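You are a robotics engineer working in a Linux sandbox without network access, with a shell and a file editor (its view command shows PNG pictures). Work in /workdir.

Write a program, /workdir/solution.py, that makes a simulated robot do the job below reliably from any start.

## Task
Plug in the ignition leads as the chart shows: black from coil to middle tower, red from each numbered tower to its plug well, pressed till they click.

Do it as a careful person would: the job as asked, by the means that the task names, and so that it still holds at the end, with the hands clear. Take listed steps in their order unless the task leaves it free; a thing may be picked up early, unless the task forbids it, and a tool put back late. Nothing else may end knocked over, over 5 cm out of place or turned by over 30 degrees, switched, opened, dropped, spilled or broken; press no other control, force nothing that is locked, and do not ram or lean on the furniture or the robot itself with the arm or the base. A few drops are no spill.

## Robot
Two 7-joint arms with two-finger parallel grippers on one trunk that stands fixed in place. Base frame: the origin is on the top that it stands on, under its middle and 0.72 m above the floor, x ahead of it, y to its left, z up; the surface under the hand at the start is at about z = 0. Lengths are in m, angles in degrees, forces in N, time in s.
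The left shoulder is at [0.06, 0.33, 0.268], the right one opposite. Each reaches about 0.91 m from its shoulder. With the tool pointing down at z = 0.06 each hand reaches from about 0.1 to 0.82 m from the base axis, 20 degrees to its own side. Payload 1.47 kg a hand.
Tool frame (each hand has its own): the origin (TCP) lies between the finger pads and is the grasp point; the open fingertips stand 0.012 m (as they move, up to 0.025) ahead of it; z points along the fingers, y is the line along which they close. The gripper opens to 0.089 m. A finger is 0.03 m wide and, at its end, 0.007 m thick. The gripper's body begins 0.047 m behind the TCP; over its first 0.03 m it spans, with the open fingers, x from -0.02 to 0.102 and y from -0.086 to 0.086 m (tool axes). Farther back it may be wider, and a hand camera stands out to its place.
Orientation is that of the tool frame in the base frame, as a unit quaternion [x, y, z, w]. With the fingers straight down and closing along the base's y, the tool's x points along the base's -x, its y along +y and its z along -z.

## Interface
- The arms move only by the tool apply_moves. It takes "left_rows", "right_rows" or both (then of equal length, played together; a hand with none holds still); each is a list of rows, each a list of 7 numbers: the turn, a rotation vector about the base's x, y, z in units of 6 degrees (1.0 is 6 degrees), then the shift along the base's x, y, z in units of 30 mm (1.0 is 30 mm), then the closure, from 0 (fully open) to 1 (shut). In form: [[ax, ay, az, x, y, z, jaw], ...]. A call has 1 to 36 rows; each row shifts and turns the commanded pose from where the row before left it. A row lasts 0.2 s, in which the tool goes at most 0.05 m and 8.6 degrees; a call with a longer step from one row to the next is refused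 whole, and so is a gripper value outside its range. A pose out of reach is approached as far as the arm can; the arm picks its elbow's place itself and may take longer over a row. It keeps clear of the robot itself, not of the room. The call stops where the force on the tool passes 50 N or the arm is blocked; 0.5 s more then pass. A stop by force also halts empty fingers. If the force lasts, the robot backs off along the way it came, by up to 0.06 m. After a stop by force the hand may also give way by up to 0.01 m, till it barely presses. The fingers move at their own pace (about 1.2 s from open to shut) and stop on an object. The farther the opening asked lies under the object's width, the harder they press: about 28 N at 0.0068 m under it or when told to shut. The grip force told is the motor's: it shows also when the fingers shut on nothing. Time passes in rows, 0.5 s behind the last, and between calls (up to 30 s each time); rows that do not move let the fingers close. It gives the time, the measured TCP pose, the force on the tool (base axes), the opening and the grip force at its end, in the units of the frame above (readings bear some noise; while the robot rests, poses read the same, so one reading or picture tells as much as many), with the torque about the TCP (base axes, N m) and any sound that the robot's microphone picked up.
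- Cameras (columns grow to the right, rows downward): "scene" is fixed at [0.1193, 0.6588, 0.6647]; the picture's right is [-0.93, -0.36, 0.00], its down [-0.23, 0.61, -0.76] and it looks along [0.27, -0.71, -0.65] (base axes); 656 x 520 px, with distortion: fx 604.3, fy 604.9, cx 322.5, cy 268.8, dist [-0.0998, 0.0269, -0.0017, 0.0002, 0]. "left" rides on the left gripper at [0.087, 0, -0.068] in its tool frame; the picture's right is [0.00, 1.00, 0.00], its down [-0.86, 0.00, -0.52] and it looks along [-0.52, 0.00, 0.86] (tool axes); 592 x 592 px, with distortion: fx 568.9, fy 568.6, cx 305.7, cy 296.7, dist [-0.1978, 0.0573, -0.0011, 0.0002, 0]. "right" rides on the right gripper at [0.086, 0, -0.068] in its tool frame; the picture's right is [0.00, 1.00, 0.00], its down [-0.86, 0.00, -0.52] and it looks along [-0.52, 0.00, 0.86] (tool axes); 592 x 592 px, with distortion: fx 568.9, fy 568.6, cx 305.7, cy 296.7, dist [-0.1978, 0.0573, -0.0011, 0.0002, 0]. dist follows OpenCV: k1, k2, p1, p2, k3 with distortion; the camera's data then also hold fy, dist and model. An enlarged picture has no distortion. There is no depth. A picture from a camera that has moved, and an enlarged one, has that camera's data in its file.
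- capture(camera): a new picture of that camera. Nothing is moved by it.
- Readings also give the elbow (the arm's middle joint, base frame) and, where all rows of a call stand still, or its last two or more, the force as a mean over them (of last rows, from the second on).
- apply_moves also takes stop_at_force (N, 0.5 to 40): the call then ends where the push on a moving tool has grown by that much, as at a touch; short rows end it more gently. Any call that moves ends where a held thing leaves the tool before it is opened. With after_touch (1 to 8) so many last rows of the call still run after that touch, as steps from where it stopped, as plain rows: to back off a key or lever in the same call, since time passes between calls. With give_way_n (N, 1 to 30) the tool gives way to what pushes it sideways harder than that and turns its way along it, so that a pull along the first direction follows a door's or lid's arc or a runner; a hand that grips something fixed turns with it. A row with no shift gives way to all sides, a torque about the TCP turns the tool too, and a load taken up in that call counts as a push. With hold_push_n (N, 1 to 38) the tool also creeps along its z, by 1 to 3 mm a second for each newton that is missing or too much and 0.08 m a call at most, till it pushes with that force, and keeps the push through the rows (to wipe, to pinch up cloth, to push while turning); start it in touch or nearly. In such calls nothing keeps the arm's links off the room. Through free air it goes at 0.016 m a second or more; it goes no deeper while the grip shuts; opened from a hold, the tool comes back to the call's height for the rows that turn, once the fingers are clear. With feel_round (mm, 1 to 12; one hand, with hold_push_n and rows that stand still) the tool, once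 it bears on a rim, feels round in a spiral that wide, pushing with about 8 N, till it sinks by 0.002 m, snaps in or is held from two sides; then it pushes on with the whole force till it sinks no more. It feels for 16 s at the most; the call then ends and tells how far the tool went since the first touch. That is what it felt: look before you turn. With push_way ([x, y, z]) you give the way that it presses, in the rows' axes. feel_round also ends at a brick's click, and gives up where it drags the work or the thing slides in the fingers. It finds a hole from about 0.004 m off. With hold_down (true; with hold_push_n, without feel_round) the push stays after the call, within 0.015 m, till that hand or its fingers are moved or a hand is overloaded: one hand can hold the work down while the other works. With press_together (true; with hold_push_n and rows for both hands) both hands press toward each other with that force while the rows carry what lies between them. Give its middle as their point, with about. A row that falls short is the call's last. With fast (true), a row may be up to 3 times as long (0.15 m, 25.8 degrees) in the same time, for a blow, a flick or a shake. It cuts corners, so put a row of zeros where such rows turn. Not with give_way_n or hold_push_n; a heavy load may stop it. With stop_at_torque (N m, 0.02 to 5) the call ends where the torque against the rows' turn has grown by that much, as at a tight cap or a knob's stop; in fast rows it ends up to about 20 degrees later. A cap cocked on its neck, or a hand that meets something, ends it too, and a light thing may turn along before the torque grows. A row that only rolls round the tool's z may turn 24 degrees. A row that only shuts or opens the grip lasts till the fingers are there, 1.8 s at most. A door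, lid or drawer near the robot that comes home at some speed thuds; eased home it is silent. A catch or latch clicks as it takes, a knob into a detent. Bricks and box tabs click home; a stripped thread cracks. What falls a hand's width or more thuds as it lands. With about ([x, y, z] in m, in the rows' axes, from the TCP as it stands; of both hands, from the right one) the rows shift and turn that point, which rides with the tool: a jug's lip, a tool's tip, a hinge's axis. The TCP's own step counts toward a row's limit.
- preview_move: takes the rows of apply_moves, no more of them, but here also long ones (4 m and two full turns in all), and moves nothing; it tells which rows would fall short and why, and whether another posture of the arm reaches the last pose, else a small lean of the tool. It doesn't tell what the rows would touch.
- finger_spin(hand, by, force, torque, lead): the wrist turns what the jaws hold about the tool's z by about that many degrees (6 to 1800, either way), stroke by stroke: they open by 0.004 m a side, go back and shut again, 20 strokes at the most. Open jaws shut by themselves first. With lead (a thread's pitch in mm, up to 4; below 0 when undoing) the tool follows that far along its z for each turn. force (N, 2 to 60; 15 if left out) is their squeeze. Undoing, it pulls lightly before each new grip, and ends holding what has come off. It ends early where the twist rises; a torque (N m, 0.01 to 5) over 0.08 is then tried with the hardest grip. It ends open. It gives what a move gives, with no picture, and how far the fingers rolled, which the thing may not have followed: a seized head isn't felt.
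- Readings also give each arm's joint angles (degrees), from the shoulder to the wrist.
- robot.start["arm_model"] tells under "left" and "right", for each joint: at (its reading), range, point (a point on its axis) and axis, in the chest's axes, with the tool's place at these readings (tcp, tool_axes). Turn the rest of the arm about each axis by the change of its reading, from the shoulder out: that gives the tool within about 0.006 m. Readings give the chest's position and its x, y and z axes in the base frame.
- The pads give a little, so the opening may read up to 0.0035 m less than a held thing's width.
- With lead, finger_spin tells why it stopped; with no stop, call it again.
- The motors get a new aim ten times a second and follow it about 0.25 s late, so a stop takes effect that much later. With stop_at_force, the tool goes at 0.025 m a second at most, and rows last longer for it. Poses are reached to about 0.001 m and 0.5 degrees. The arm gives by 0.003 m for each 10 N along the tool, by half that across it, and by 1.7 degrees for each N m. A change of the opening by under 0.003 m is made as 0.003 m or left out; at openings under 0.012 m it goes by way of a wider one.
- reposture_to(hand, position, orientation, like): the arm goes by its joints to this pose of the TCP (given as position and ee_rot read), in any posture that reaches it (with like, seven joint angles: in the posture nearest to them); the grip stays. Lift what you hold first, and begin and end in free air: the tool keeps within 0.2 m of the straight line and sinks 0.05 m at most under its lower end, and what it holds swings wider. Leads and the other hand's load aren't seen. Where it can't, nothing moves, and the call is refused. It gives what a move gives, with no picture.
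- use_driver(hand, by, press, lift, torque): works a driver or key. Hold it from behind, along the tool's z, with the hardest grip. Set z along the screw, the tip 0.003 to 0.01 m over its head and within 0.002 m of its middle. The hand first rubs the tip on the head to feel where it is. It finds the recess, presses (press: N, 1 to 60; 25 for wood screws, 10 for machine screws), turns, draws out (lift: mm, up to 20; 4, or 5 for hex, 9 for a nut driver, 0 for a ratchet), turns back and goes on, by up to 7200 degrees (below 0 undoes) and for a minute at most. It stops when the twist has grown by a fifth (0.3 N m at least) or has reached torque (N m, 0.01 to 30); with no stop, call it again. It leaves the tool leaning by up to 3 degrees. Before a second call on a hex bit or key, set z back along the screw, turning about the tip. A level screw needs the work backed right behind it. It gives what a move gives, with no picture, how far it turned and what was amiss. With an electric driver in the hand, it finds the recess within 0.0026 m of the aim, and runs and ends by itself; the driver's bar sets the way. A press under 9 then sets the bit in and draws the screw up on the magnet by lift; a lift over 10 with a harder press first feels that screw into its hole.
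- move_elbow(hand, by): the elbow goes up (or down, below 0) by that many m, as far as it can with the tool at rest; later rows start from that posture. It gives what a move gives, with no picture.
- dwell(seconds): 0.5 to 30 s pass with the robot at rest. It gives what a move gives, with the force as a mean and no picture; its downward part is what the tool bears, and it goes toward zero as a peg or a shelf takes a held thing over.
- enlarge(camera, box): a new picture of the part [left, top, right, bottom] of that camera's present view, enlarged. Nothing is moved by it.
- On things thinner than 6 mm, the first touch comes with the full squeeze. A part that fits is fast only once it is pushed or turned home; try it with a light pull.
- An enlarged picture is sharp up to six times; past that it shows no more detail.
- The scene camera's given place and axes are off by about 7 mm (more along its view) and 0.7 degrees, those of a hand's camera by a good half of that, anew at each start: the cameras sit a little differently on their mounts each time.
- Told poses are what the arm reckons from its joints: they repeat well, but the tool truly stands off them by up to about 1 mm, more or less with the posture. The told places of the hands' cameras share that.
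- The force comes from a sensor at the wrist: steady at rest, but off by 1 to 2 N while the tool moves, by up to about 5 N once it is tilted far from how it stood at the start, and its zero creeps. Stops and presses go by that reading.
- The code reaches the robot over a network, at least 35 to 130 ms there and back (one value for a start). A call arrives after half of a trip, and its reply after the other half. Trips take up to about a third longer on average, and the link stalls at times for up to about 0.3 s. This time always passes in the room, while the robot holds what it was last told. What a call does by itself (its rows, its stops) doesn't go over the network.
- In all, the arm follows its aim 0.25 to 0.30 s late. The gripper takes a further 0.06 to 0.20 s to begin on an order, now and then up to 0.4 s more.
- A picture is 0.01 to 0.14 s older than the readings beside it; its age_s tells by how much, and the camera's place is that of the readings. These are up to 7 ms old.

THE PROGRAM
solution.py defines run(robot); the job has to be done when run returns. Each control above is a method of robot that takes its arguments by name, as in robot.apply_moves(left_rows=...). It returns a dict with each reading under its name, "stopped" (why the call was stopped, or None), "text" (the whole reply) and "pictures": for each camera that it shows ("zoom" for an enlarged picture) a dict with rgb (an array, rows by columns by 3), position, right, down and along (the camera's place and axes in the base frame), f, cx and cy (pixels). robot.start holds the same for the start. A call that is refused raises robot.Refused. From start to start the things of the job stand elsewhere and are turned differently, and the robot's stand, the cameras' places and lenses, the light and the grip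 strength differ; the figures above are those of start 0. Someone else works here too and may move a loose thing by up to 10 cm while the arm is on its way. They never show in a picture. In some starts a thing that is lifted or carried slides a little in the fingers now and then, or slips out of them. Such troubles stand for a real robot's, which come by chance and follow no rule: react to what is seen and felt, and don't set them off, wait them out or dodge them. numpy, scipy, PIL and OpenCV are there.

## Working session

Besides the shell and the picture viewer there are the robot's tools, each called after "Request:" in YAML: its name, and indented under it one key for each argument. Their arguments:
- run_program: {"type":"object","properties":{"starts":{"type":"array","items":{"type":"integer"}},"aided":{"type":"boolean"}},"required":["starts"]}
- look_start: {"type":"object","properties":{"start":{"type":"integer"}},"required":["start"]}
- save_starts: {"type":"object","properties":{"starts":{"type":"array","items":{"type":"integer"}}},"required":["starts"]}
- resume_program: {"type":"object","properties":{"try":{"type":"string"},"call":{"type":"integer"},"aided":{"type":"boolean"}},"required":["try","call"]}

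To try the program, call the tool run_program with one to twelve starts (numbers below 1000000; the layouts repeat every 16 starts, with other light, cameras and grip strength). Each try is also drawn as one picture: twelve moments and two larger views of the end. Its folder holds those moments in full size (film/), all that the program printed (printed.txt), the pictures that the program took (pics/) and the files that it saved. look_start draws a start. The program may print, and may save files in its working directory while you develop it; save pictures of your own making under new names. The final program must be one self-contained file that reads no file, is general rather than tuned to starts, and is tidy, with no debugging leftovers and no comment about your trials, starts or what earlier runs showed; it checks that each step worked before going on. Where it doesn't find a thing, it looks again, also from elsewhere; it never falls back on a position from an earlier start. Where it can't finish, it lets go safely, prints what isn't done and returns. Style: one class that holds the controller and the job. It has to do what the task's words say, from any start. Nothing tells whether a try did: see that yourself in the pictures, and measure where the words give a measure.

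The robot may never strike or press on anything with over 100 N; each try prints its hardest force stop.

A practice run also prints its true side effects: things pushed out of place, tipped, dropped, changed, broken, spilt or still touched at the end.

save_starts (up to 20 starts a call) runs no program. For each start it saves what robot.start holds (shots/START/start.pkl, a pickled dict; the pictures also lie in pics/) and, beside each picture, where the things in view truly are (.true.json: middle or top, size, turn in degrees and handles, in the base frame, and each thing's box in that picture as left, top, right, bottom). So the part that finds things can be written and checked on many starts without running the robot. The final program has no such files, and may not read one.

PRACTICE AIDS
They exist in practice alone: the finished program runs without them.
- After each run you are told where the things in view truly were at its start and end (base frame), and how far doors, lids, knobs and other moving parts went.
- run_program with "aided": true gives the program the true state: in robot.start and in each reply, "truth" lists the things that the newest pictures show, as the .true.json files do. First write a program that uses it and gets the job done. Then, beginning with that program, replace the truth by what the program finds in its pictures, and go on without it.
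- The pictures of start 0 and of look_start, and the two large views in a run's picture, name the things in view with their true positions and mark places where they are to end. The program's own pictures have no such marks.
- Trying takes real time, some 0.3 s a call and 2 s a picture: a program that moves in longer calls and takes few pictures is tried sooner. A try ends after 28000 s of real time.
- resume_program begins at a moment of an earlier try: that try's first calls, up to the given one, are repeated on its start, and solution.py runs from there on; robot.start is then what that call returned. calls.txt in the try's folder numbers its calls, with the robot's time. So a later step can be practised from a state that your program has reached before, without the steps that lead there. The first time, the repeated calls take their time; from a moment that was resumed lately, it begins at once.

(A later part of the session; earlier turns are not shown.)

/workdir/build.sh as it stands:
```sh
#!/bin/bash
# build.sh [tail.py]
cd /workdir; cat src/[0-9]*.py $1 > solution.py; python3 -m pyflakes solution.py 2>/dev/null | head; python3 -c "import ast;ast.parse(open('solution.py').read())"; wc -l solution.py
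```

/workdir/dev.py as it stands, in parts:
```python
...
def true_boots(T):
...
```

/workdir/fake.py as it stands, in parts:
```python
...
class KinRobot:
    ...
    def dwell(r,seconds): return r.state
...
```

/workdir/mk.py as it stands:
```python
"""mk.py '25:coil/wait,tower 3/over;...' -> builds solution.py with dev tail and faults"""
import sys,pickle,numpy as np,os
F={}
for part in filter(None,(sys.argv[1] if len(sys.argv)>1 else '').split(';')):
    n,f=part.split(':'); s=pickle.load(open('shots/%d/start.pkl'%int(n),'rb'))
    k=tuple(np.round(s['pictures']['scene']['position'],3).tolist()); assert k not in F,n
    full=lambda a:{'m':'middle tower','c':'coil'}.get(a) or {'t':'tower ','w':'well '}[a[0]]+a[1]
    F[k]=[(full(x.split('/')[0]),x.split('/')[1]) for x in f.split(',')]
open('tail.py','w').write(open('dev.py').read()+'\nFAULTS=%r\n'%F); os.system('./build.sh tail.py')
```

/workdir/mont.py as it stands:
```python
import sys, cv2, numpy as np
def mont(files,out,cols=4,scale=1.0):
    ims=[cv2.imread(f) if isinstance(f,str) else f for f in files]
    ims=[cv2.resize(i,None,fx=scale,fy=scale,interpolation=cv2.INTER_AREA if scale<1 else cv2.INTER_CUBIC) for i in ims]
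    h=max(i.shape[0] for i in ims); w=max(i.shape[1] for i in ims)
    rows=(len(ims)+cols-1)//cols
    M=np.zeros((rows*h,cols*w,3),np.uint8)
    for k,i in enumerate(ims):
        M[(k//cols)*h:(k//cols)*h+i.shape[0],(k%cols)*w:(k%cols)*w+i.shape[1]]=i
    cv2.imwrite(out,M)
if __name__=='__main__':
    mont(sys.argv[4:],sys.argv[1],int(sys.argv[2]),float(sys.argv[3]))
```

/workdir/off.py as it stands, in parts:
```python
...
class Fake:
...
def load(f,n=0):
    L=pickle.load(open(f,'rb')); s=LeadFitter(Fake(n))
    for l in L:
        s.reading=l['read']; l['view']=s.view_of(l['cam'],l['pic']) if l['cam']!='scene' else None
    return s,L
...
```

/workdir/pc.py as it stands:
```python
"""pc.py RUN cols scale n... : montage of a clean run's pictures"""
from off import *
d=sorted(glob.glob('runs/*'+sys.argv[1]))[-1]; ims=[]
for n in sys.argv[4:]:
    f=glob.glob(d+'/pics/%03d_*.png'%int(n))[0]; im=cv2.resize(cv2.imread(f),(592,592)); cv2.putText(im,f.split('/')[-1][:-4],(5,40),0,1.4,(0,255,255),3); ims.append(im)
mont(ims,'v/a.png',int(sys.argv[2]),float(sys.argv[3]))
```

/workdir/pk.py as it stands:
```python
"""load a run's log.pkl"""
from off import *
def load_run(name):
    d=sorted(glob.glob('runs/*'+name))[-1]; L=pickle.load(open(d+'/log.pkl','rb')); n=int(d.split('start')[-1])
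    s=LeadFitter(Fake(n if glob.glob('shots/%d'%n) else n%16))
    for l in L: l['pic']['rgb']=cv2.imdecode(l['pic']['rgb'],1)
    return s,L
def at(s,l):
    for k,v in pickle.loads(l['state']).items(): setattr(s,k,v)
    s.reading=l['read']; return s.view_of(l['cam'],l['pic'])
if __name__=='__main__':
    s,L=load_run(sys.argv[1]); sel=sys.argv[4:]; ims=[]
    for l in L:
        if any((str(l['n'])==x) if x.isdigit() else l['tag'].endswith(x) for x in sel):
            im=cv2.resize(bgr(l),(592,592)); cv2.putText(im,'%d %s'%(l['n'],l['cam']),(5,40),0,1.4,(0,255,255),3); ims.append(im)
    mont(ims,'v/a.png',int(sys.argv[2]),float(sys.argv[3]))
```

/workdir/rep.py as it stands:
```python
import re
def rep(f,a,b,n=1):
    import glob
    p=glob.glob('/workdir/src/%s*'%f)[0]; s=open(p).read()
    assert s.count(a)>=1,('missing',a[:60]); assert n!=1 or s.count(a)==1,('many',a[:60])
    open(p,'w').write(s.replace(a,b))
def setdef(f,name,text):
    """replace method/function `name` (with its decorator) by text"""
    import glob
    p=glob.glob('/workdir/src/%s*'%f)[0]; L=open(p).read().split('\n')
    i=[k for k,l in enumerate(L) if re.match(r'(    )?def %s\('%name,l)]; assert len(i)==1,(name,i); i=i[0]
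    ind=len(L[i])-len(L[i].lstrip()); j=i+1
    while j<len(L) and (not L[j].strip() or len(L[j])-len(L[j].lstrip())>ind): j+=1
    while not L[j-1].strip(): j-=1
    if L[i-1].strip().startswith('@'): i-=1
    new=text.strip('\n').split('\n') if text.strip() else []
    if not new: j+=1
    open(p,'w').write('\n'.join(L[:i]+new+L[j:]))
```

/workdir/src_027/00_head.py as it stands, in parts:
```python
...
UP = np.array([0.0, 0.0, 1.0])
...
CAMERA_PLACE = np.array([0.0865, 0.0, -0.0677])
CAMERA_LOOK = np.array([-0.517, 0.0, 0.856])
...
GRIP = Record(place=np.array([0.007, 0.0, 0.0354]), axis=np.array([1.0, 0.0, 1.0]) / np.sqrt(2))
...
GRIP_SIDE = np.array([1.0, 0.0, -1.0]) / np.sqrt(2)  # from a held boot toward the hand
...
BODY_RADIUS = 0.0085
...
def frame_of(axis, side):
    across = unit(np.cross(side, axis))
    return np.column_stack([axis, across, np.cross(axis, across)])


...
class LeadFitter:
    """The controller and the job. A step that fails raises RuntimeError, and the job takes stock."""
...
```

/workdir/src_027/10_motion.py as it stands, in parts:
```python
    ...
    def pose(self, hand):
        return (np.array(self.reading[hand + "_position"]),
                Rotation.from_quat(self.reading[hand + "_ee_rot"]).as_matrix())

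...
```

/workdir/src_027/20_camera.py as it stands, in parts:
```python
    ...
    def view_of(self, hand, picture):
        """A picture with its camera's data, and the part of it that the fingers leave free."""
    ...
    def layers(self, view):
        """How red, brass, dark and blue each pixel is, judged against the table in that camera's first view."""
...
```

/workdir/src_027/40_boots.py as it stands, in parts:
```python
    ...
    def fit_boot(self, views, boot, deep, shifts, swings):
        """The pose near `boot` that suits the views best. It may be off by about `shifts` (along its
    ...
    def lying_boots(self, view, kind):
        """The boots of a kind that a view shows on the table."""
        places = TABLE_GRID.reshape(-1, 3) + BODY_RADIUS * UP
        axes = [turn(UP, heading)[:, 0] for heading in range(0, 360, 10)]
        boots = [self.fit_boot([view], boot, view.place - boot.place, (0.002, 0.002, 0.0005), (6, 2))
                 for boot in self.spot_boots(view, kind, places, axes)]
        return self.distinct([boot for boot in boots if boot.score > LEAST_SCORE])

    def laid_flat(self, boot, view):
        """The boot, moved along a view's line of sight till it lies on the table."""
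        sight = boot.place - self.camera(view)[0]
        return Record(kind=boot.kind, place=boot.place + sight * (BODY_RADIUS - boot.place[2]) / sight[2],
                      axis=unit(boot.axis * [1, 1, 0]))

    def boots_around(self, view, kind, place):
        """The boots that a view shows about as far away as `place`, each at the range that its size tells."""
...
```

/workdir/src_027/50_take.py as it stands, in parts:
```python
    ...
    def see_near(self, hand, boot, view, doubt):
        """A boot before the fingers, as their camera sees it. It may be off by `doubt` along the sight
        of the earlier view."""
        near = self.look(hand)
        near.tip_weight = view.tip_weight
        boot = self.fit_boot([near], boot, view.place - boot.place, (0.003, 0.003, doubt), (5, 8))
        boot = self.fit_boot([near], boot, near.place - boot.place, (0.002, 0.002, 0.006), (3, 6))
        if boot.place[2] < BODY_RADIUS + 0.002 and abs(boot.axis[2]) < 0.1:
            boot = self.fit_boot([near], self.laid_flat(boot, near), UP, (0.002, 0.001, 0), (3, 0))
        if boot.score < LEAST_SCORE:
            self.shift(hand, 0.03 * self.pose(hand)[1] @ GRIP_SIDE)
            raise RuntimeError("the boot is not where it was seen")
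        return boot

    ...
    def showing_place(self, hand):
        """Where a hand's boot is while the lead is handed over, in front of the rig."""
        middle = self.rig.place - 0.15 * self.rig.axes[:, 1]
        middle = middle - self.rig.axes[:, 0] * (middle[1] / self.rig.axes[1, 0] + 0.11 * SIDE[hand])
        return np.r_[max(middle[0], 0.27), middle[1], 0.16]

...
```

View /workdir/v/a.png

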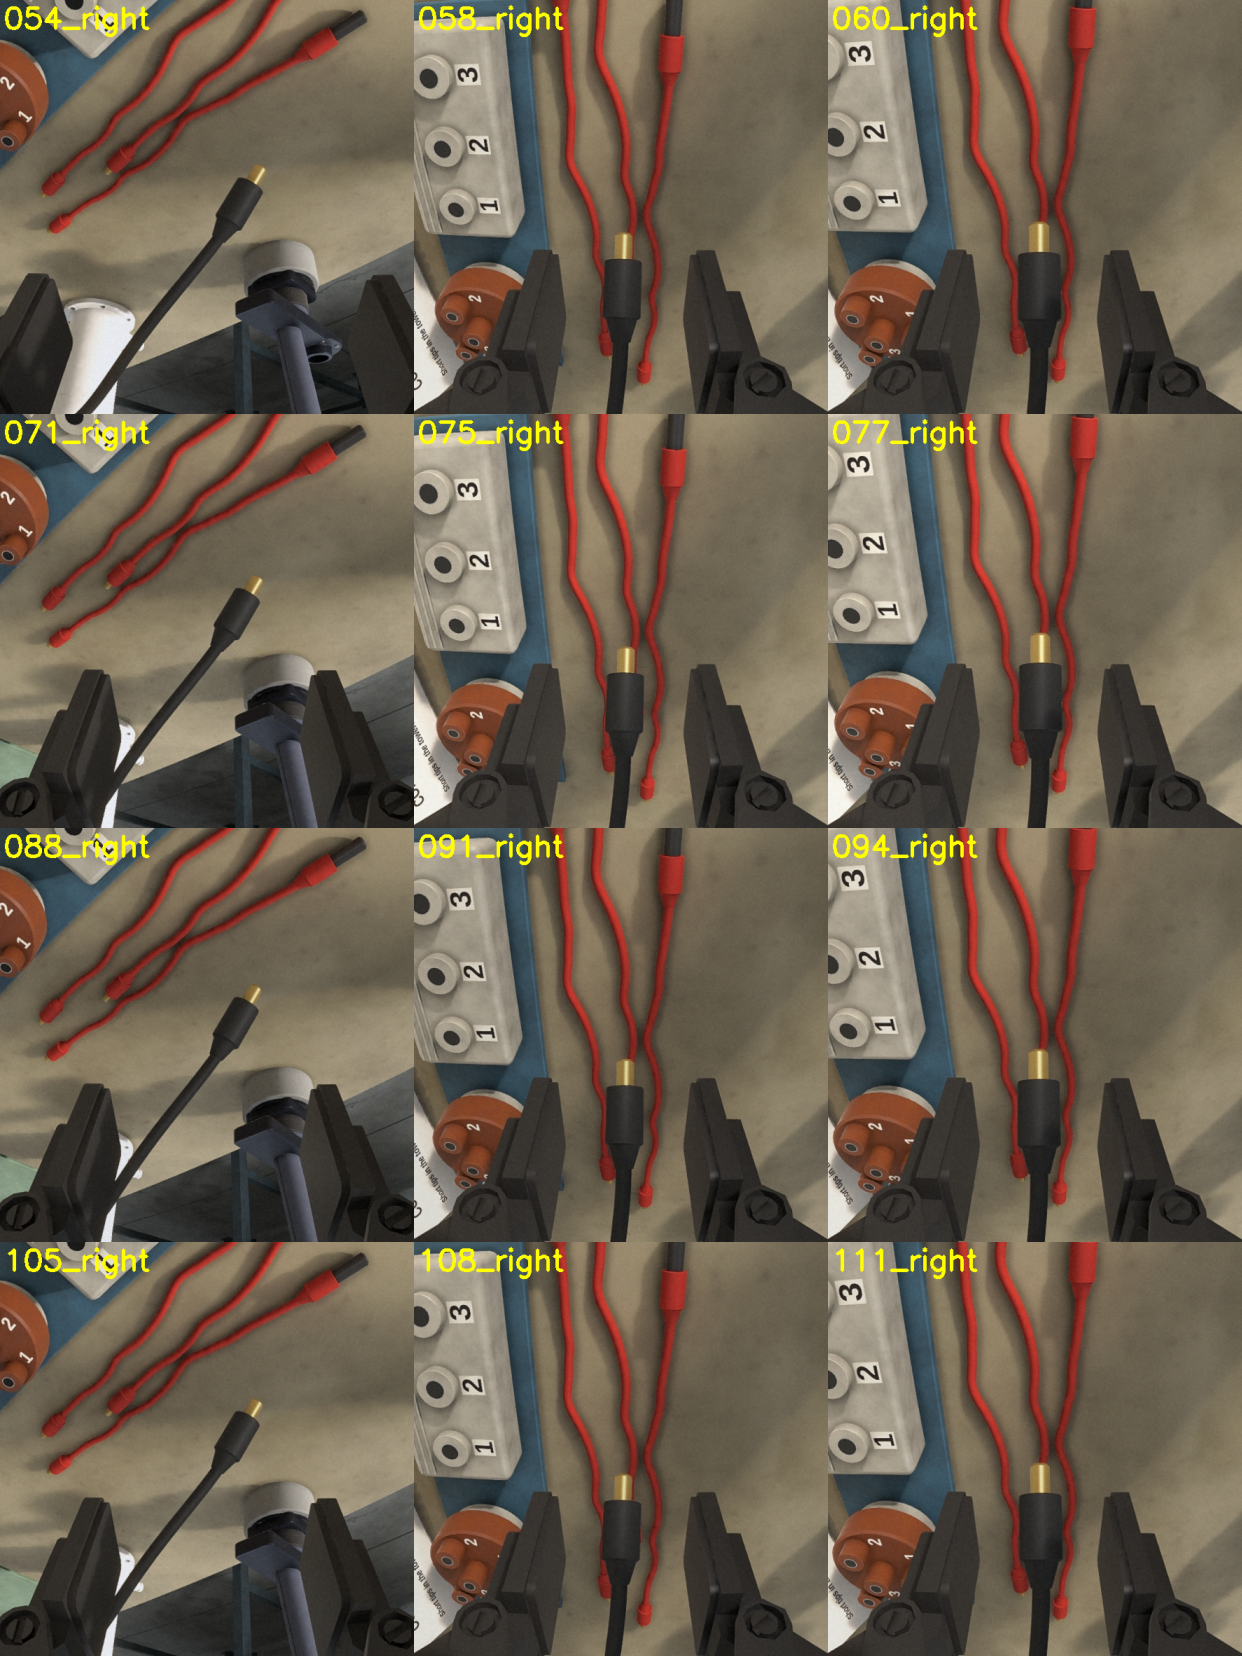

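```bash
cd /workdir && cat > solution.py <<'E'
def run(robot):
    print(robot.start["text"][:900])
    r = robot.dwell(seconds=1)
    print(r["right_width"], r["right_grip_force"])
    robot.capture(camera="right"); robot.capture(camera="left"); robot.capture(camera="scene")
E
```

```text
(no output)
```

Request:
resume_program:
  try: "027_start418"
  call: 49

```text
start 418: the program ran to its end; ended at 107 s after 4 calls; force stops 0; side effects: ig coil lead a is still touched; picture: runs/028_start418/film.png
truly, at the start (base frame, m): coil lead middle [0.148, 0.037, 0.005]; short lead boot middle [0.171, 0.175, 0.009], turned 18.0 degrees; short lead boot middle [0.124, -0.1, 0.009], turned 168.0 degrees; spark plug lead middle [0.283, -0.16, 0.005]; short lead boot middle [0.267, 0.024, 0.009], turned 6.0 degrees; long lead boot middle [0.298, -0.353, 0.009], turned -173.0 degrees; spark plug lead middle [0.247, -0.021, 0.005]; short lead boot middle [0.25, 0.164, 0.009], turned 0.0 degrees; long lead boot middle [0.243, -0.214, 0.009], turned -179.0 degrees; spark plug lead middle [0.309, -0.073, 0.005]; short lead boot middle [0.294, 0.111, 0.009], turned 6.0 degrees; long lead boot middle [0.323, -0.265, 0.009], turned -174.0 degrees; ignition rig middle [0.403, -0.043, 0.046], turned -90.0 degrees; ignition chart middle [0.593, -0.015, 0.133], turned -86.0 degrees; fuse box lid middle [0.333, -0.585, 0.03], turned -86.0 degrees; main fuse middle [0.215, -0.548, 0.006], turned -86.0 degrees
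truly, at the end (base frame, m): coil lead middle [0.27, -0.02, 0.245]; short lead boot middle [0.27, 0.102, 0.238], turned -89.0 degrees; short lead boot middle [0.27, -0.13, 0.168], turned -91.0 degrees; spark plug lead middle [0.283, -0.16, 0.005]; short lead boot middle [0.267, 0.024, 0.009], turned 6.0 degrees; long lead boot middle [0.298, -0.353, 0.009], turned -173.0 degrees; spark plug lead middle [0.247, -0.021, 0.005]; short lead boot middle [0.25, 0.164, 0.009], turned -1.0 degrees; long lead boot middle [0.243, -0.214, 0.009], turned 179.0 degrees; spark plug lead middle [0.309, -0.073, 0.005]; short lead boot middle [0.294, 0.111, 0.009], turned 6.0 degrees; long lead boot middle [0.323, -0.265, 0.009], turned -174.0 degrees; ignition rig middle [0.403, -0.043, 0.046], turned -90.0 degrees; ignition chart middle [0.593, -0.015, 0.133], turned -86.0 degrees
clock: 105.1
left_position: [0.27, 0.1027, 0.2655]
left_ee_rot: [0.71, 0.704, 0.001, -0.003]
left_wrist_force: [-0.2, 0.2, -1.1]
left_mean force: [-0.18, 0.15, -1.17]
left_wrist_torque: [0.02, -0.03, -0.01]
left_width: 0.0167
left_grip_force: 27.7
left_joint angles: [6.8, -40.0, 31.8, 139.7, 20.1, 76.8, 116.8]
left_elbow: [-0.096, 0.3212, 0.5208]
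right_position: [0.269, -0.141, 0.2071]
right_ee_rot: [0.707, -0.705, -0.03, -0.047]
right_wrist_force: [0.0, -0.3, -0.1]
right_mean force: [0.05, -0.28, -0.04]
right_wrist_torque: [0.06, 0.0, 0.0]
right_width: 0.0
right_grip_force: 22.9
right_joint angles: [24.0, -43.7, 13.7, 156.9, 15.7, 62.0, 117.2]
right_elbow: [-0.096, -0.3859, 0.515]
right joints allow a turn about the tool's z of: [100.0, -360.0]
chest position: [0.0001, 0.0, 0.2679]
chest axes: [[1.0, 0.0, 0.0], [0.0, 1.0, 0.0], [0.0, 0.0, 1.0]]
0.0 22.2
```

```bash
cd /workdir && ./build.sh && md5sum solution.py; ls runs/028_start418/pics | grep png | tail -4; python3 pc.py 028_start418 3 0.8 $(ls runs/028_start418/pics | grep png | tail -3 | cut -c1-3 | sed 's/^0*//'); cat runs/027_start418/pics/060_right.json; python3 - <<'E'
from off import *
p=np.array([0.269,-0.141,0.2071]); R=Rotation.from_quat([0.707,-0.705,-0.03,-0.047]).as_matrix()
print('expected centre',p+R@(GRIP.place-.0115*GRIP.axis),'axis',R@GRIP.axis,'side',R@GRIP_SIDE)
print('true-exp along side', (np.array([.27,-.13,.168])-(p+R@(GRIP.place-.0115*GRIP.axis)))@R@np.c_[GRIP.axis,GRIP_SIDE])
E
```

```text
1414 solution.py
53019a2c72beb24e3febfa1ad83b80a7  solution.py
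066_right.png
067_left.png
068_scene.png
{"position": [0.2713, -0.24, 0.2806], "right": [-1.0, -0.0025, 0.0031], "down": [-0.0004, 0.8414, 0.5404], "along": [-0.004, 0.5404, -0.8414], "f": 568.9, "cx": 305.7, "cy": 296.7, "fy": 568.6, "dist": [-0.1978, 0.0573, -0.0011, 0.0002, 0], "model": "radial", "age_s": 0.034}expected centre [ 0.27 -0.14  0.18] axis [ 0.02 -0.63 -0.78] side [-0.01 -0.78  0.63]
true-exp along side [ 0.01 -0.01]
```

View /workdir/v/a.png

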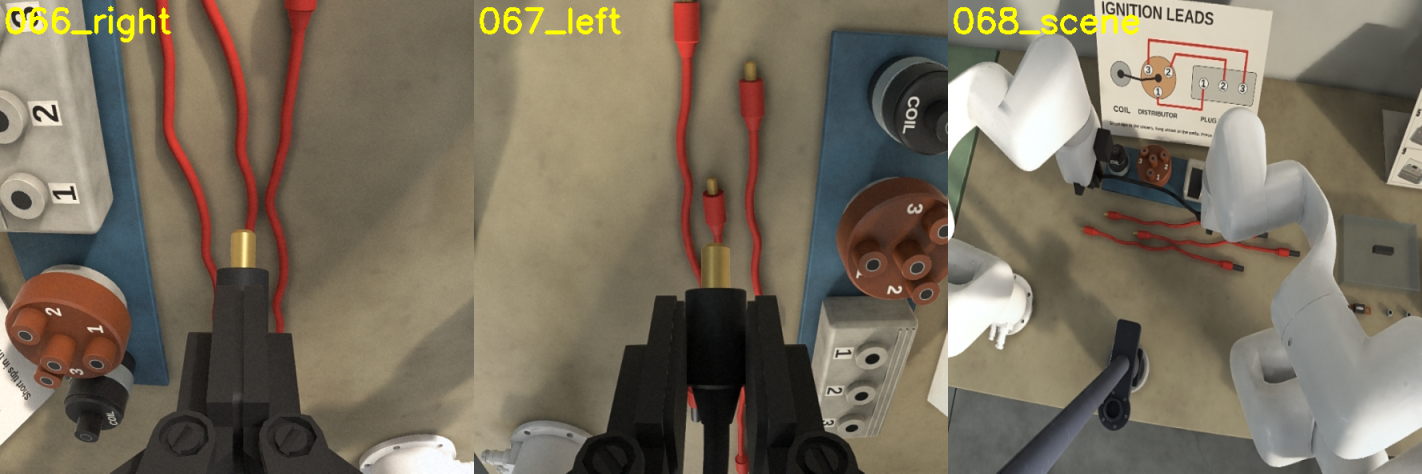

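```bash
cd /workdir && cat off.py | head -60; cat > t_418.py <<'E'
from off import *
import json
np.set_printoptions(precision=1,suppress=True)
s=LeadFitter(Fake(2))
def view(run,n,w):
    f=glob.glob('runs/%s/pics/%03d_*.png'%(run,n))[0]; h='right' if 'right' in f else 'left'
    p=json.load(open(f[:-3]+'json')); p['rgb']=cv2.imread(f)[...,::-1]
    A=Rotation.from_matrix(np.array([p['right'],p['down'],p['along']]).T).as_matrix()
    R=A@np.c_[(0,1,0),np.cross(CAMERA_LOOK,(0,1,0)),CAMERA_LOOK].T
    s.reading=dict(s.reading); s.reading.update({h+'_position':p['position']-R@CAMERA_PLACE,h+'_ee_rot':Rotation.from_matrix(R).as_quat(),h+'_width':w})
    return s.view_of(h,p)
run='027_start418'
s.layers(view(run,7,.0888))
def show(b): print('  ',(b.place-.0115*b.axis)*1000,b.axis*100,'%.2f'%b.score)
if __name__=='__main__':
  for a,b_,c in((54,58,60),(71,75,77),(88,91,94),(105,108,111)):
    v=view(run,a,.06 if a>54 else .0888); B=s.boots_around(v,'black',np.array([.27,-.11,.16])); b=B[0]; print(a); show(b)
    for n,doubt in((b_,.01),(c,.002)):
        near=view(run,n,.04); s.look=lambda h:near
        b=s.see_near('right',b,v,doubt); show(b)
E
python3 t_418.py
```

```text
"""offline harness"""
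import pickle,glob,time,sys
for f in sorted(glob.glob('src/[0-9]*.py')): pass
exec(compile(''.join(open(f).read() for f in sorted(glob.glob('src/[0-9]*.py'))),'all','exec'))
from mont import mont
np.set_printoptions(suppress=True,linewidth=200,precision=2)
class Fake:
    def __init__(s,n): s.start=pickle.load(open('shots/%d/start.pkl'%n,'rb'))
def load(f,n=0):
    L=pickle.load(open(f,'rb')); s=LeadFitter(Fake(n))
    for l in L:
        s.reading=l['read']; l['view']=s.view_of(l['cam'],l['pic']) if l['cam']!='scene' else None
    return s,L
def bgr(l): return l['pic']['rgb'][...,::-1].copy()
def table_colour(s,L):
    for h in HANDS:
        V=[l['view'] for l in L if l['cam']==h and l['tag'] in('boot','pre','survey')]
        s.table_colour[h]=np.median(np.vstack([v.colour[v.free>0] - v.colour[v.free>0][:,1:2] for v in V]),0)
def true_boots(T):
    out=[];C=[(np.array(c),t['name']+str(np.round(t['centre'],2))) for t in T if 'corners' in t and 'lead' in t['name'] for c in t['corners']]
    for t in T:
        if 'boot' in t['name'] and C:
            c=np.array(t['centre']); e,n=min(C,key=lambda e:np.linalg.norm(e[0]-c))
            if np.linalg.norm(e-c)>.04: continue
            d=unit(c-e); k='long' if 'long' in t['name'] else 'black' if 'coil' in n else 'short'
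            out.append(Record(kind=k,place=c+d*(.003 if k=='long' else .0115),axis=d,lead=n))
    return out
54
   [ 268.8 -129.   165.6] [  2.7 -70.7 -70.7] 0.63
   [ 271.9 -130.2  164.9] [ -0.3 -69.4 -72. ] 0.71
   [ 271.3 -137.8  175.3] [  1.8 -62.4 -78.1] 0.75
71
   [ 269.7 -128.3  162.3] [  2.9 -70.8 -70.6] 0.66
   [ 271.8 -129.6  162. ] [ -0.4 -68.  -73.3] 0.71
   [ 271.7 -129.9  162.3] [ -0.6 -68.5 -72.8] 0.72
88
   [ 269.4 -127.   159.2] [  2.1 -68.8 -72.6] 0.65
   [ 272.1 -129.1  159.6] [ -0.9 -66.7 -74.5] 0.73
   [ 271.5 -135.1  167.2] [  2.3 -60.  -80. ] 0.74
105
   [ 268.5 -126.4  155.8] [  2.9 -68.9 -72.4] 0.64
   [ 271.7 -128.2  156. ] [ -0.6 -66.8 -74.4] 0.71
   [ 271.5 -128.8  157.1] [ -0.5 -65.5 -75.6] 0.73
```

```bash
cd /workdir && cat > t_near_data.py <<'E'
import os
os.environ['OMP_NUM_THREADS']=os.environ['OPENBLAS_NUM_THREADS']='1'
from pk import *
from multiprocessing import Pool
cv2.setNumThreads(1)
exec(open('dev.py').read().split('class Spy')[0].split('precision=1)')[1])
def one(d):
    try: s,L=load_run(d[5:])
    except Exception: return []
    out=[]
    for i,l in enumerate(L[:-1]):
        if not(l['tag'].endswith('/take') and L[i+1]['tag']==l['tag'] and L[i-1]['tag']!=l['tag'] and L[i+1]['truth']): continue
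        at(s,L[i+1]); p,R=s.pose(l['cam']); B=true_boots(L[i+1]['truth'])
        if not B: continue
        g=p+R@(GRIP.place-.028*GRIP_SIDE); t=min(B,key=lambda b:np.linalg.norm(b.place-g))
        if np.linalg.norm(t.place-g)>.025: continue
        best=None
        for f in ([L[i-1],L[i-2]] if 'pick_up' in l['tag'] else [L[i-1]]):
            if 'pick_up' in l['tag'] and 'survey' not in f['tag']: continue
            v=at(s,f); s.table_colour=pickle.loads(l['state'])['table_colour']
            F=s.lying_boots(v,t.kind) if 'pick_up' in l['tag'] else s.boots_around(v,t.kind,s.showing_place(l['cam']) if 'hanging' in l['tag'] else v.place+.33*v.axes[:,2])
            for b in F:
                if np.linalg.norm(b.place-t.place)<.05 and (not best or b.score>best[0].score): best=b,f
        if best: out.append(dict(run=d[5:],i=i,first=best[1]['n'],boot=best[0],true=t,tag=l['tag']))
    return out
if __name__=='__main__':
    D=[d for d in sorted(glob.glob('runs/0[12][0-9]_start*')) if int(d[5:8]) in(19,20,24,26)]
    R=sum(Pool(2).map(one,D,1),[]); pickle.dump(R,open('data/near.pkl','wb')); print(len(R))
E
time python3 t_near_data.py
```

```text
407
real	0m54.844s
user	1m41.452s
sys	0m2.256s
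```

```bash
cd /workdir && cat > t_near.py <<'E'
from t_near_data import *
import collections
R=pickle.load(open('data/near.pkl','rb')); G=collections.defaultdict(list)
for r in R: G[r['run']].append(r)
def near_fit(s,near,boot,view,doubt,free):
    boot=s.fit_boot([near],boot,view.place-boot.place,(.003,.003,doubt),(5,8))
    boot=s.fit_boot([near],boot,near.place-boot.place,(.002,.002,free),(3,6))
    if boot.place[2]<BODY_RADIUS+.002 and abs(boot.axis[2])<.1: boot=s.fit_boot([near],s.laid_flat(boot,near),UP,(.002,.001,0),(3,0))
    return boot
V=eval(sys.argv[1])
def one(run):
    s,L=load_run(run); out=[]
    for r in G[run]:
        v=at(s,[l for l in L if l['n']==r['first']][0]); n1=at(s,L[r['i']]); n2=at(s,L[r['i']+1]); t=r['true']; F=frame_of(t.axis,n2.place-t.place); e=[]
        for d1,f1,d2,f2 in V:
            b=near_fit(s,n2,near_fit(s,n1,r['boot'],v,d1,f1),v,d2,f2)
            e.append([*((b.place-.02*b.axis-t.place+.02*t.axis)@F*1000),np.degrees((b.axis-t.axis)@F)[2],b.score])
        out.append((r['tag'].split('/')[0],t.kind,run,r['first'],e))
    return out
O=sum(Pool(2).map(one,list(G),1),[])
np.set_printoptions(precision=1)
for key in sorted({o[:2] for o in O}):
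    E=np.array([o[4] for o in O if o[:2]==key]); print(key,len(E))
    for k,v in enumerate(V): print('   ',v,'deep mean %.1f sd %.1f min %.1f max %.1f | ang sd %.1f max %.1f | ax max %.1f'%(E[:,k,2].mean(),E[:,k,2].std(),E[:,k,2].min(),E[:,k,2].max(),E[:,k,3].std(),abs(E[:,k,3]).max(),abs(E[:,k,0]).max()))
E
time python3 t_near.py '[(.01,.006,.002,.006),(.01,.003,.002,.002),(.01,.002,.002,.001),(.01,.001,.002,.001)]'
```

```text
('pick_up', 'black') 69
    (0.01, 0.006, 0.002, 0.006) deep mean -0.6 sd 0.4 min -2.2 max 0.5 | ang sd 1.5 max 5.0 | ax max 1.7
    (0.01, 0.003, 0.002, 0.002) deep mean -0.6 sd 0.4 min -2.2 max 0.5 | ang sd 1.5 max 5.0 | ax max 1.7
    (0.01, 0.002, 0.002, 0.001) deep mean -0.6 sd 0.4 min -2.2 max 0.5 | ang sd 1.5 max 5.0 | ax max 1.7
    (0.01, 0.001, 0.002, 0.001) deep mean -0.6 sd 0.4 min -2.2 max 0.5 | ang sd 1.5 max 5.0 | ax max 1.7
('pick_up', 'long') 85
    (0.01, 0.006, 0.002, 0.006) deep mean -0.5 sd 0.2 min -1.6 max 0.5 | ang sd 0.5 max 3.7 | ax max 6.1
    (0.01, 0.003, 0.002, 0.002) deep mean -0.5 sd 0.2 min -1.6 max 0.5 | ang sd 0.5 max 3.7 | ax max 6.1
    (0.01, 0.002, 0.002, 0.001) deep mean -0.5 sd 0.2 min -1.6 max 0.5 | ang sd 0.5 max 3.7 | ax max 6.1
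    (0.01, 0.001, 0.002, 0.001) deep mean -0.5 sd 0.2 min -1.6 max 0.5 | ang sd 0.5 max 3.7 | ax max 6.1
('pick_up', 'short') 52
    (0.01, 0.006, 0.002, 0.006) deep mean -0.5 sd 0.2 min -0.5 max 0.5 | ang sd 1.1 max 7.7 | ax max 1.4
    (0.01, 0.003, 0.002, 0.002) deep mean -0.5 sd 0.2 min -0.5 max 0.5 | ang sd 1.1 max 7.7 | ax max 1.4
    (0.01, 0.002, 0.002, 0.001) deep mean -0.5 sd 0.2 min -0.5 max 0.5 | ang sd 1.1 max 7.7 | ax max 1.4
    (0.01, 0.001, 0.002, 0.001) deep mean -0.5 sd 0.2 min -0.5 max 0.5 | ang sd 1.1 max 7.7 | ax max 1.4
('take_hanging', 'black') 54
    (0.01, 0.006, 0.002, 0.006) deep mean -1.5 sd 1.0 min -3.6 max 1.7 | ang sd 1.6 max 6.8 | ax max 1.7
    (0.01, 0.003, 0.002, 0.002) deep mean -1.5 sd 1.0 min -4.1 max 1.9 | ang sd 1.7 max 8.1 | ax max 1.7
    (0.01, 0.002, 0.002, 0.001) deep mean -1.5 sd 1.0 min -4.1 max 1.2 | ang sd 1.5 max 6.2 | ax max 1.7
    (0.01, 0.001, 0.002, 0.001) deep mean -1.5 sd 1.0 min -4.1 max 0.6 | ang sd 1.5 max 6.0 | ax max 1.7
('take_hanging', 'long') 51
    (0.01, 0.006, 0.002, 0.006) deep mean -1.0 sd 1.0 min -3.1 max 1.5 | ang sd 1.0 max 3.5 | ax max 1.2
    (0.01, 0.003, 0.002, 0.002) deep mean -1.0 sd 1.0 min -3.1 max 1.5 | ang sd 0.9 max 3.5 | ax max 1.1
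    (0.01, 0.002, 0.002, 0.001) deep mean -1.0 sd 1.0 min -2.9 max 1.6 | ang sd 0.9 max 3.7 | ax max 1.2
    (0.01, 0.001, 0.002, 0.001) deep mean -1.0 sd 1.0 min -3.1 max 1.5 | ang sd 1.0 max 3.8 | ax max 1.2
('take_hanging', 'short') 86
    (0.01, 0.006, 0.002, 0.006) deep mean -2.5 sd 1.0 min -4.5 max -0.1 | ang sd 1.3 max 5.8 | ax max 3.1
    (0.01, 0.003, 0.002, 0.002) deep mean -2.5 sd 1.0 min -4.6 max -0.2 | ang sd 1.3 max 5.7 | ax max 3.1
    (0.01, 0.002, 0.002, 0.001) deep mean -2.6 sd 0.9 min -4.7 max -0.3 | ang sd 1.3 max 5.9 | ax max 3.0
    (0.01, 0.001, 0.002, 0.001) deep mean -2.6 sd 0.9 min -4.7 max -0.2 | ang sd 1.4 max 5.7 | ax max 3.0
('take_loose_end', 'black') 4
    (0.01, 0.006, 0.002, 0.006) deep mean -1.4 sd 1.3 min -3.5 max -0.1 | ang sd 1.2 max 3.9 | ax max 1.0
    (0.01, 0.003, 0.002, 0.002) deep mean -1.4 sd 1.3 min -3.5 max -0.1 | ang sd 1.2 max 3.9 | ax max 1.0
    (0.01, 0.002, 0.002, 0.001) deep mean -1.5 sd 1.3 min -3.5 max -0.3 | ang sd 1.1 max 4.0 | ax max 1.0
    (0.01, 0.001, 0.002, 0.001) deep mean -1.4 sd 1.3 min -3.5 max -0.2 | ang sd 1.2 max 4.0 | ax max 1.0
('take_loose_end', 'short') 6
    (0.01, 0.006, 0.002, 0.006) deep mean -1.4 sd 0.7 min -2.4 max -0.5 | ang sd 1.4 max 3.7 | ax max 0.7
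    (0.01, 0.003, 0.002, 0.002) deep mean -1.3 sd 0.7 min -2.3 max -0.5 | ang sd 1.4 max 3.6 | ax max 0.7
    (0.01, 0.002, 0.002, 0.001) deep mean -1.4 sd 0.7 min -2.4 max -0.5 | ang sd 1.3 max 3.6 | ax max 0.7
    (0.01, 0.001, 0.002, 0.001) deep mean -1.4 sd 0.7 min -2.4 max -0.5 | ang sd 1.4 max 3.7 | ax max 0.7
real	2m19.959s
user	4m33.218s
sys	0m2.168s
```

```bash
cd /workdir && python3 - <<'E'
from rep import *
rep('50','near.place - boot.place, (0.002, 0.002, 0.006), (3, 6))','near.place - boot.place, (0.002, 0.002, 0.001), (3, 6))')
E
python3 t_418.py; python3 pc.py 027_start418 4 0.6 178 185 196 203 213 225 230 237; for n in 427 430; do awk '{printf "%s", substr($4,1,1); if (NR%50==0) printf " %d\n", NR}' runs/027_start$n/calls.txt | head -5; echo; done
```

```text
54
   [ 268.8 -129.   165.6] [  2.7 -70.7 -70.7] 0.63
   [ 271.9 -130.2  164.9] [ -0.3 -69.4 -72. ] 0.71
   [ 271.8 -131.3  166.8] [ -0.6 -67.8 -73.5] 0.73
71
   [ 269.7 -128.3  162.3] [  2.9 -70.8 -70.6] 0.66
   [ 271.8 -129.7  162.2] [ -0.4 -68.1 -73.3] 0.71
   [ 271.7 -129.9  162.3] [ -0.7 -68.5 -72.8] 0.72
88
   [ 269.4 -127.   159.2] [  2.1 -68.8 -72.6] 0.65
   [ 272.1 -129.1  159.6] [ -0.9 -66.7 -74.5] 0.73
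   [ 272.1 -128.2  158.2] [ -0.5 -68.1 -73.2] 0.72
105
   [ 268.5 -126.4  155.8] [  2.9 -68.9 -72.4] 0.64
   [ 271.7 -128.2  156. ] [ -0.6 -66.8 -74.5] 0.71
   [ 271.5 -128.8  157.1] [ -0.5 -65.6 -75.5] 0.73
rrcrrcrrrrcrcrcrrcrcrcrcrcrarrcacaaarrrdrcarcacaar 50
rrrrrrraeeaaaaaaaaaarrarreeaaaaaaaaaarrrrrracrracr 100
rarrcacaaarrrdrcarrcacaarrrrrrrraeeaaaaaaaaaaaaaar 150
rrrareeaaaaaaaaaaaarrrrrracracrarrcacaaarrrdrcarrc 200
acaarrrrrraeeaaaaaaaaaaaaaaaarrrrrarreeaaaaaaaaaaa 250

rrcrrcrrrrcrcrcrrcrcrcrcrcrarrcacaaaaaarrrrcrrrrac 50
arrcacaaarrrdrcarcacaarrrrrraeeaaaaaaaaaaaaarrrrra 100
rreeaaaaaaaaaaaarrrrracrracrarrcacaaarrrdrcarcacaa 150
rrrrrraeeaaaaaaaaaaaaaaarrrrareeaaaaaaaaaaaarrrrra 200
crracrarrcacaaarrrdrcarcacaarrrrrrrraeeaaaaaaaaaaa 250
```

View /workdir/v/a.png

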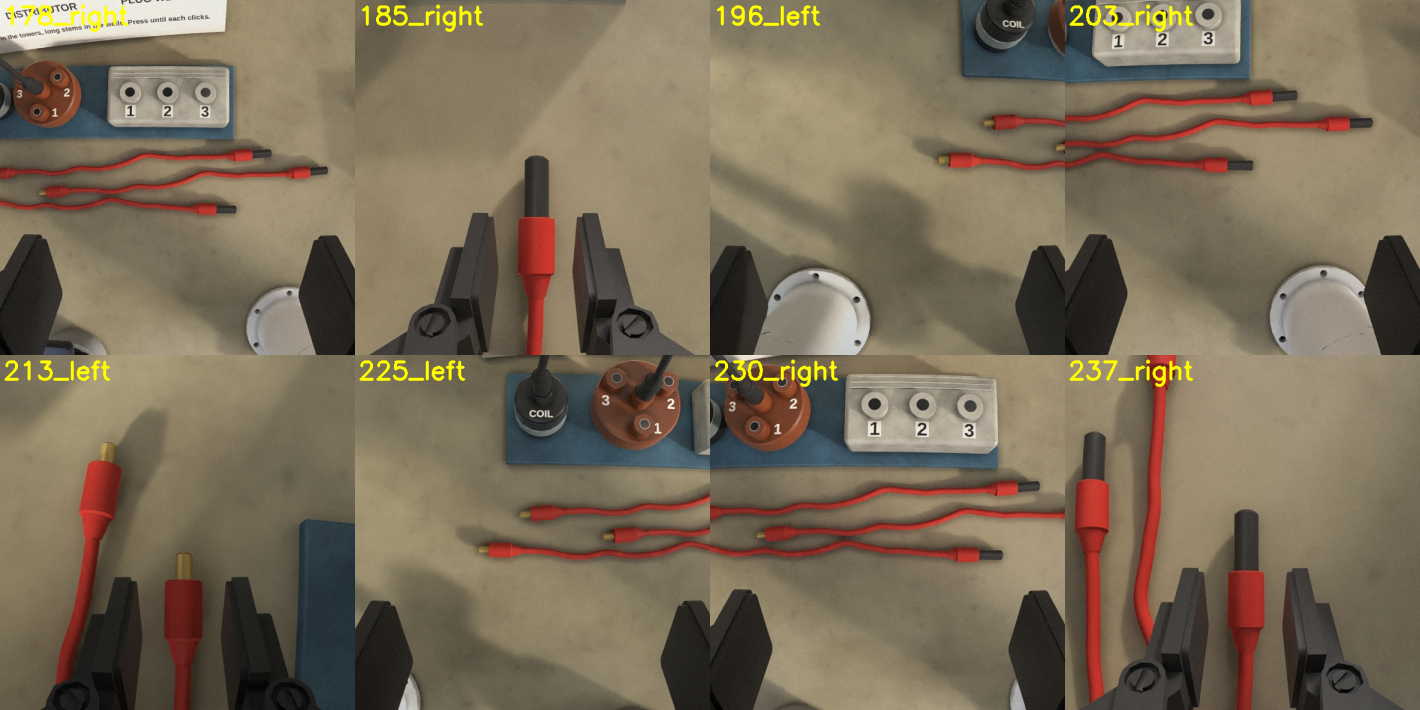

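```bash
cd /workdir && python3 mk.py
```

```text
1522 solution.py
```

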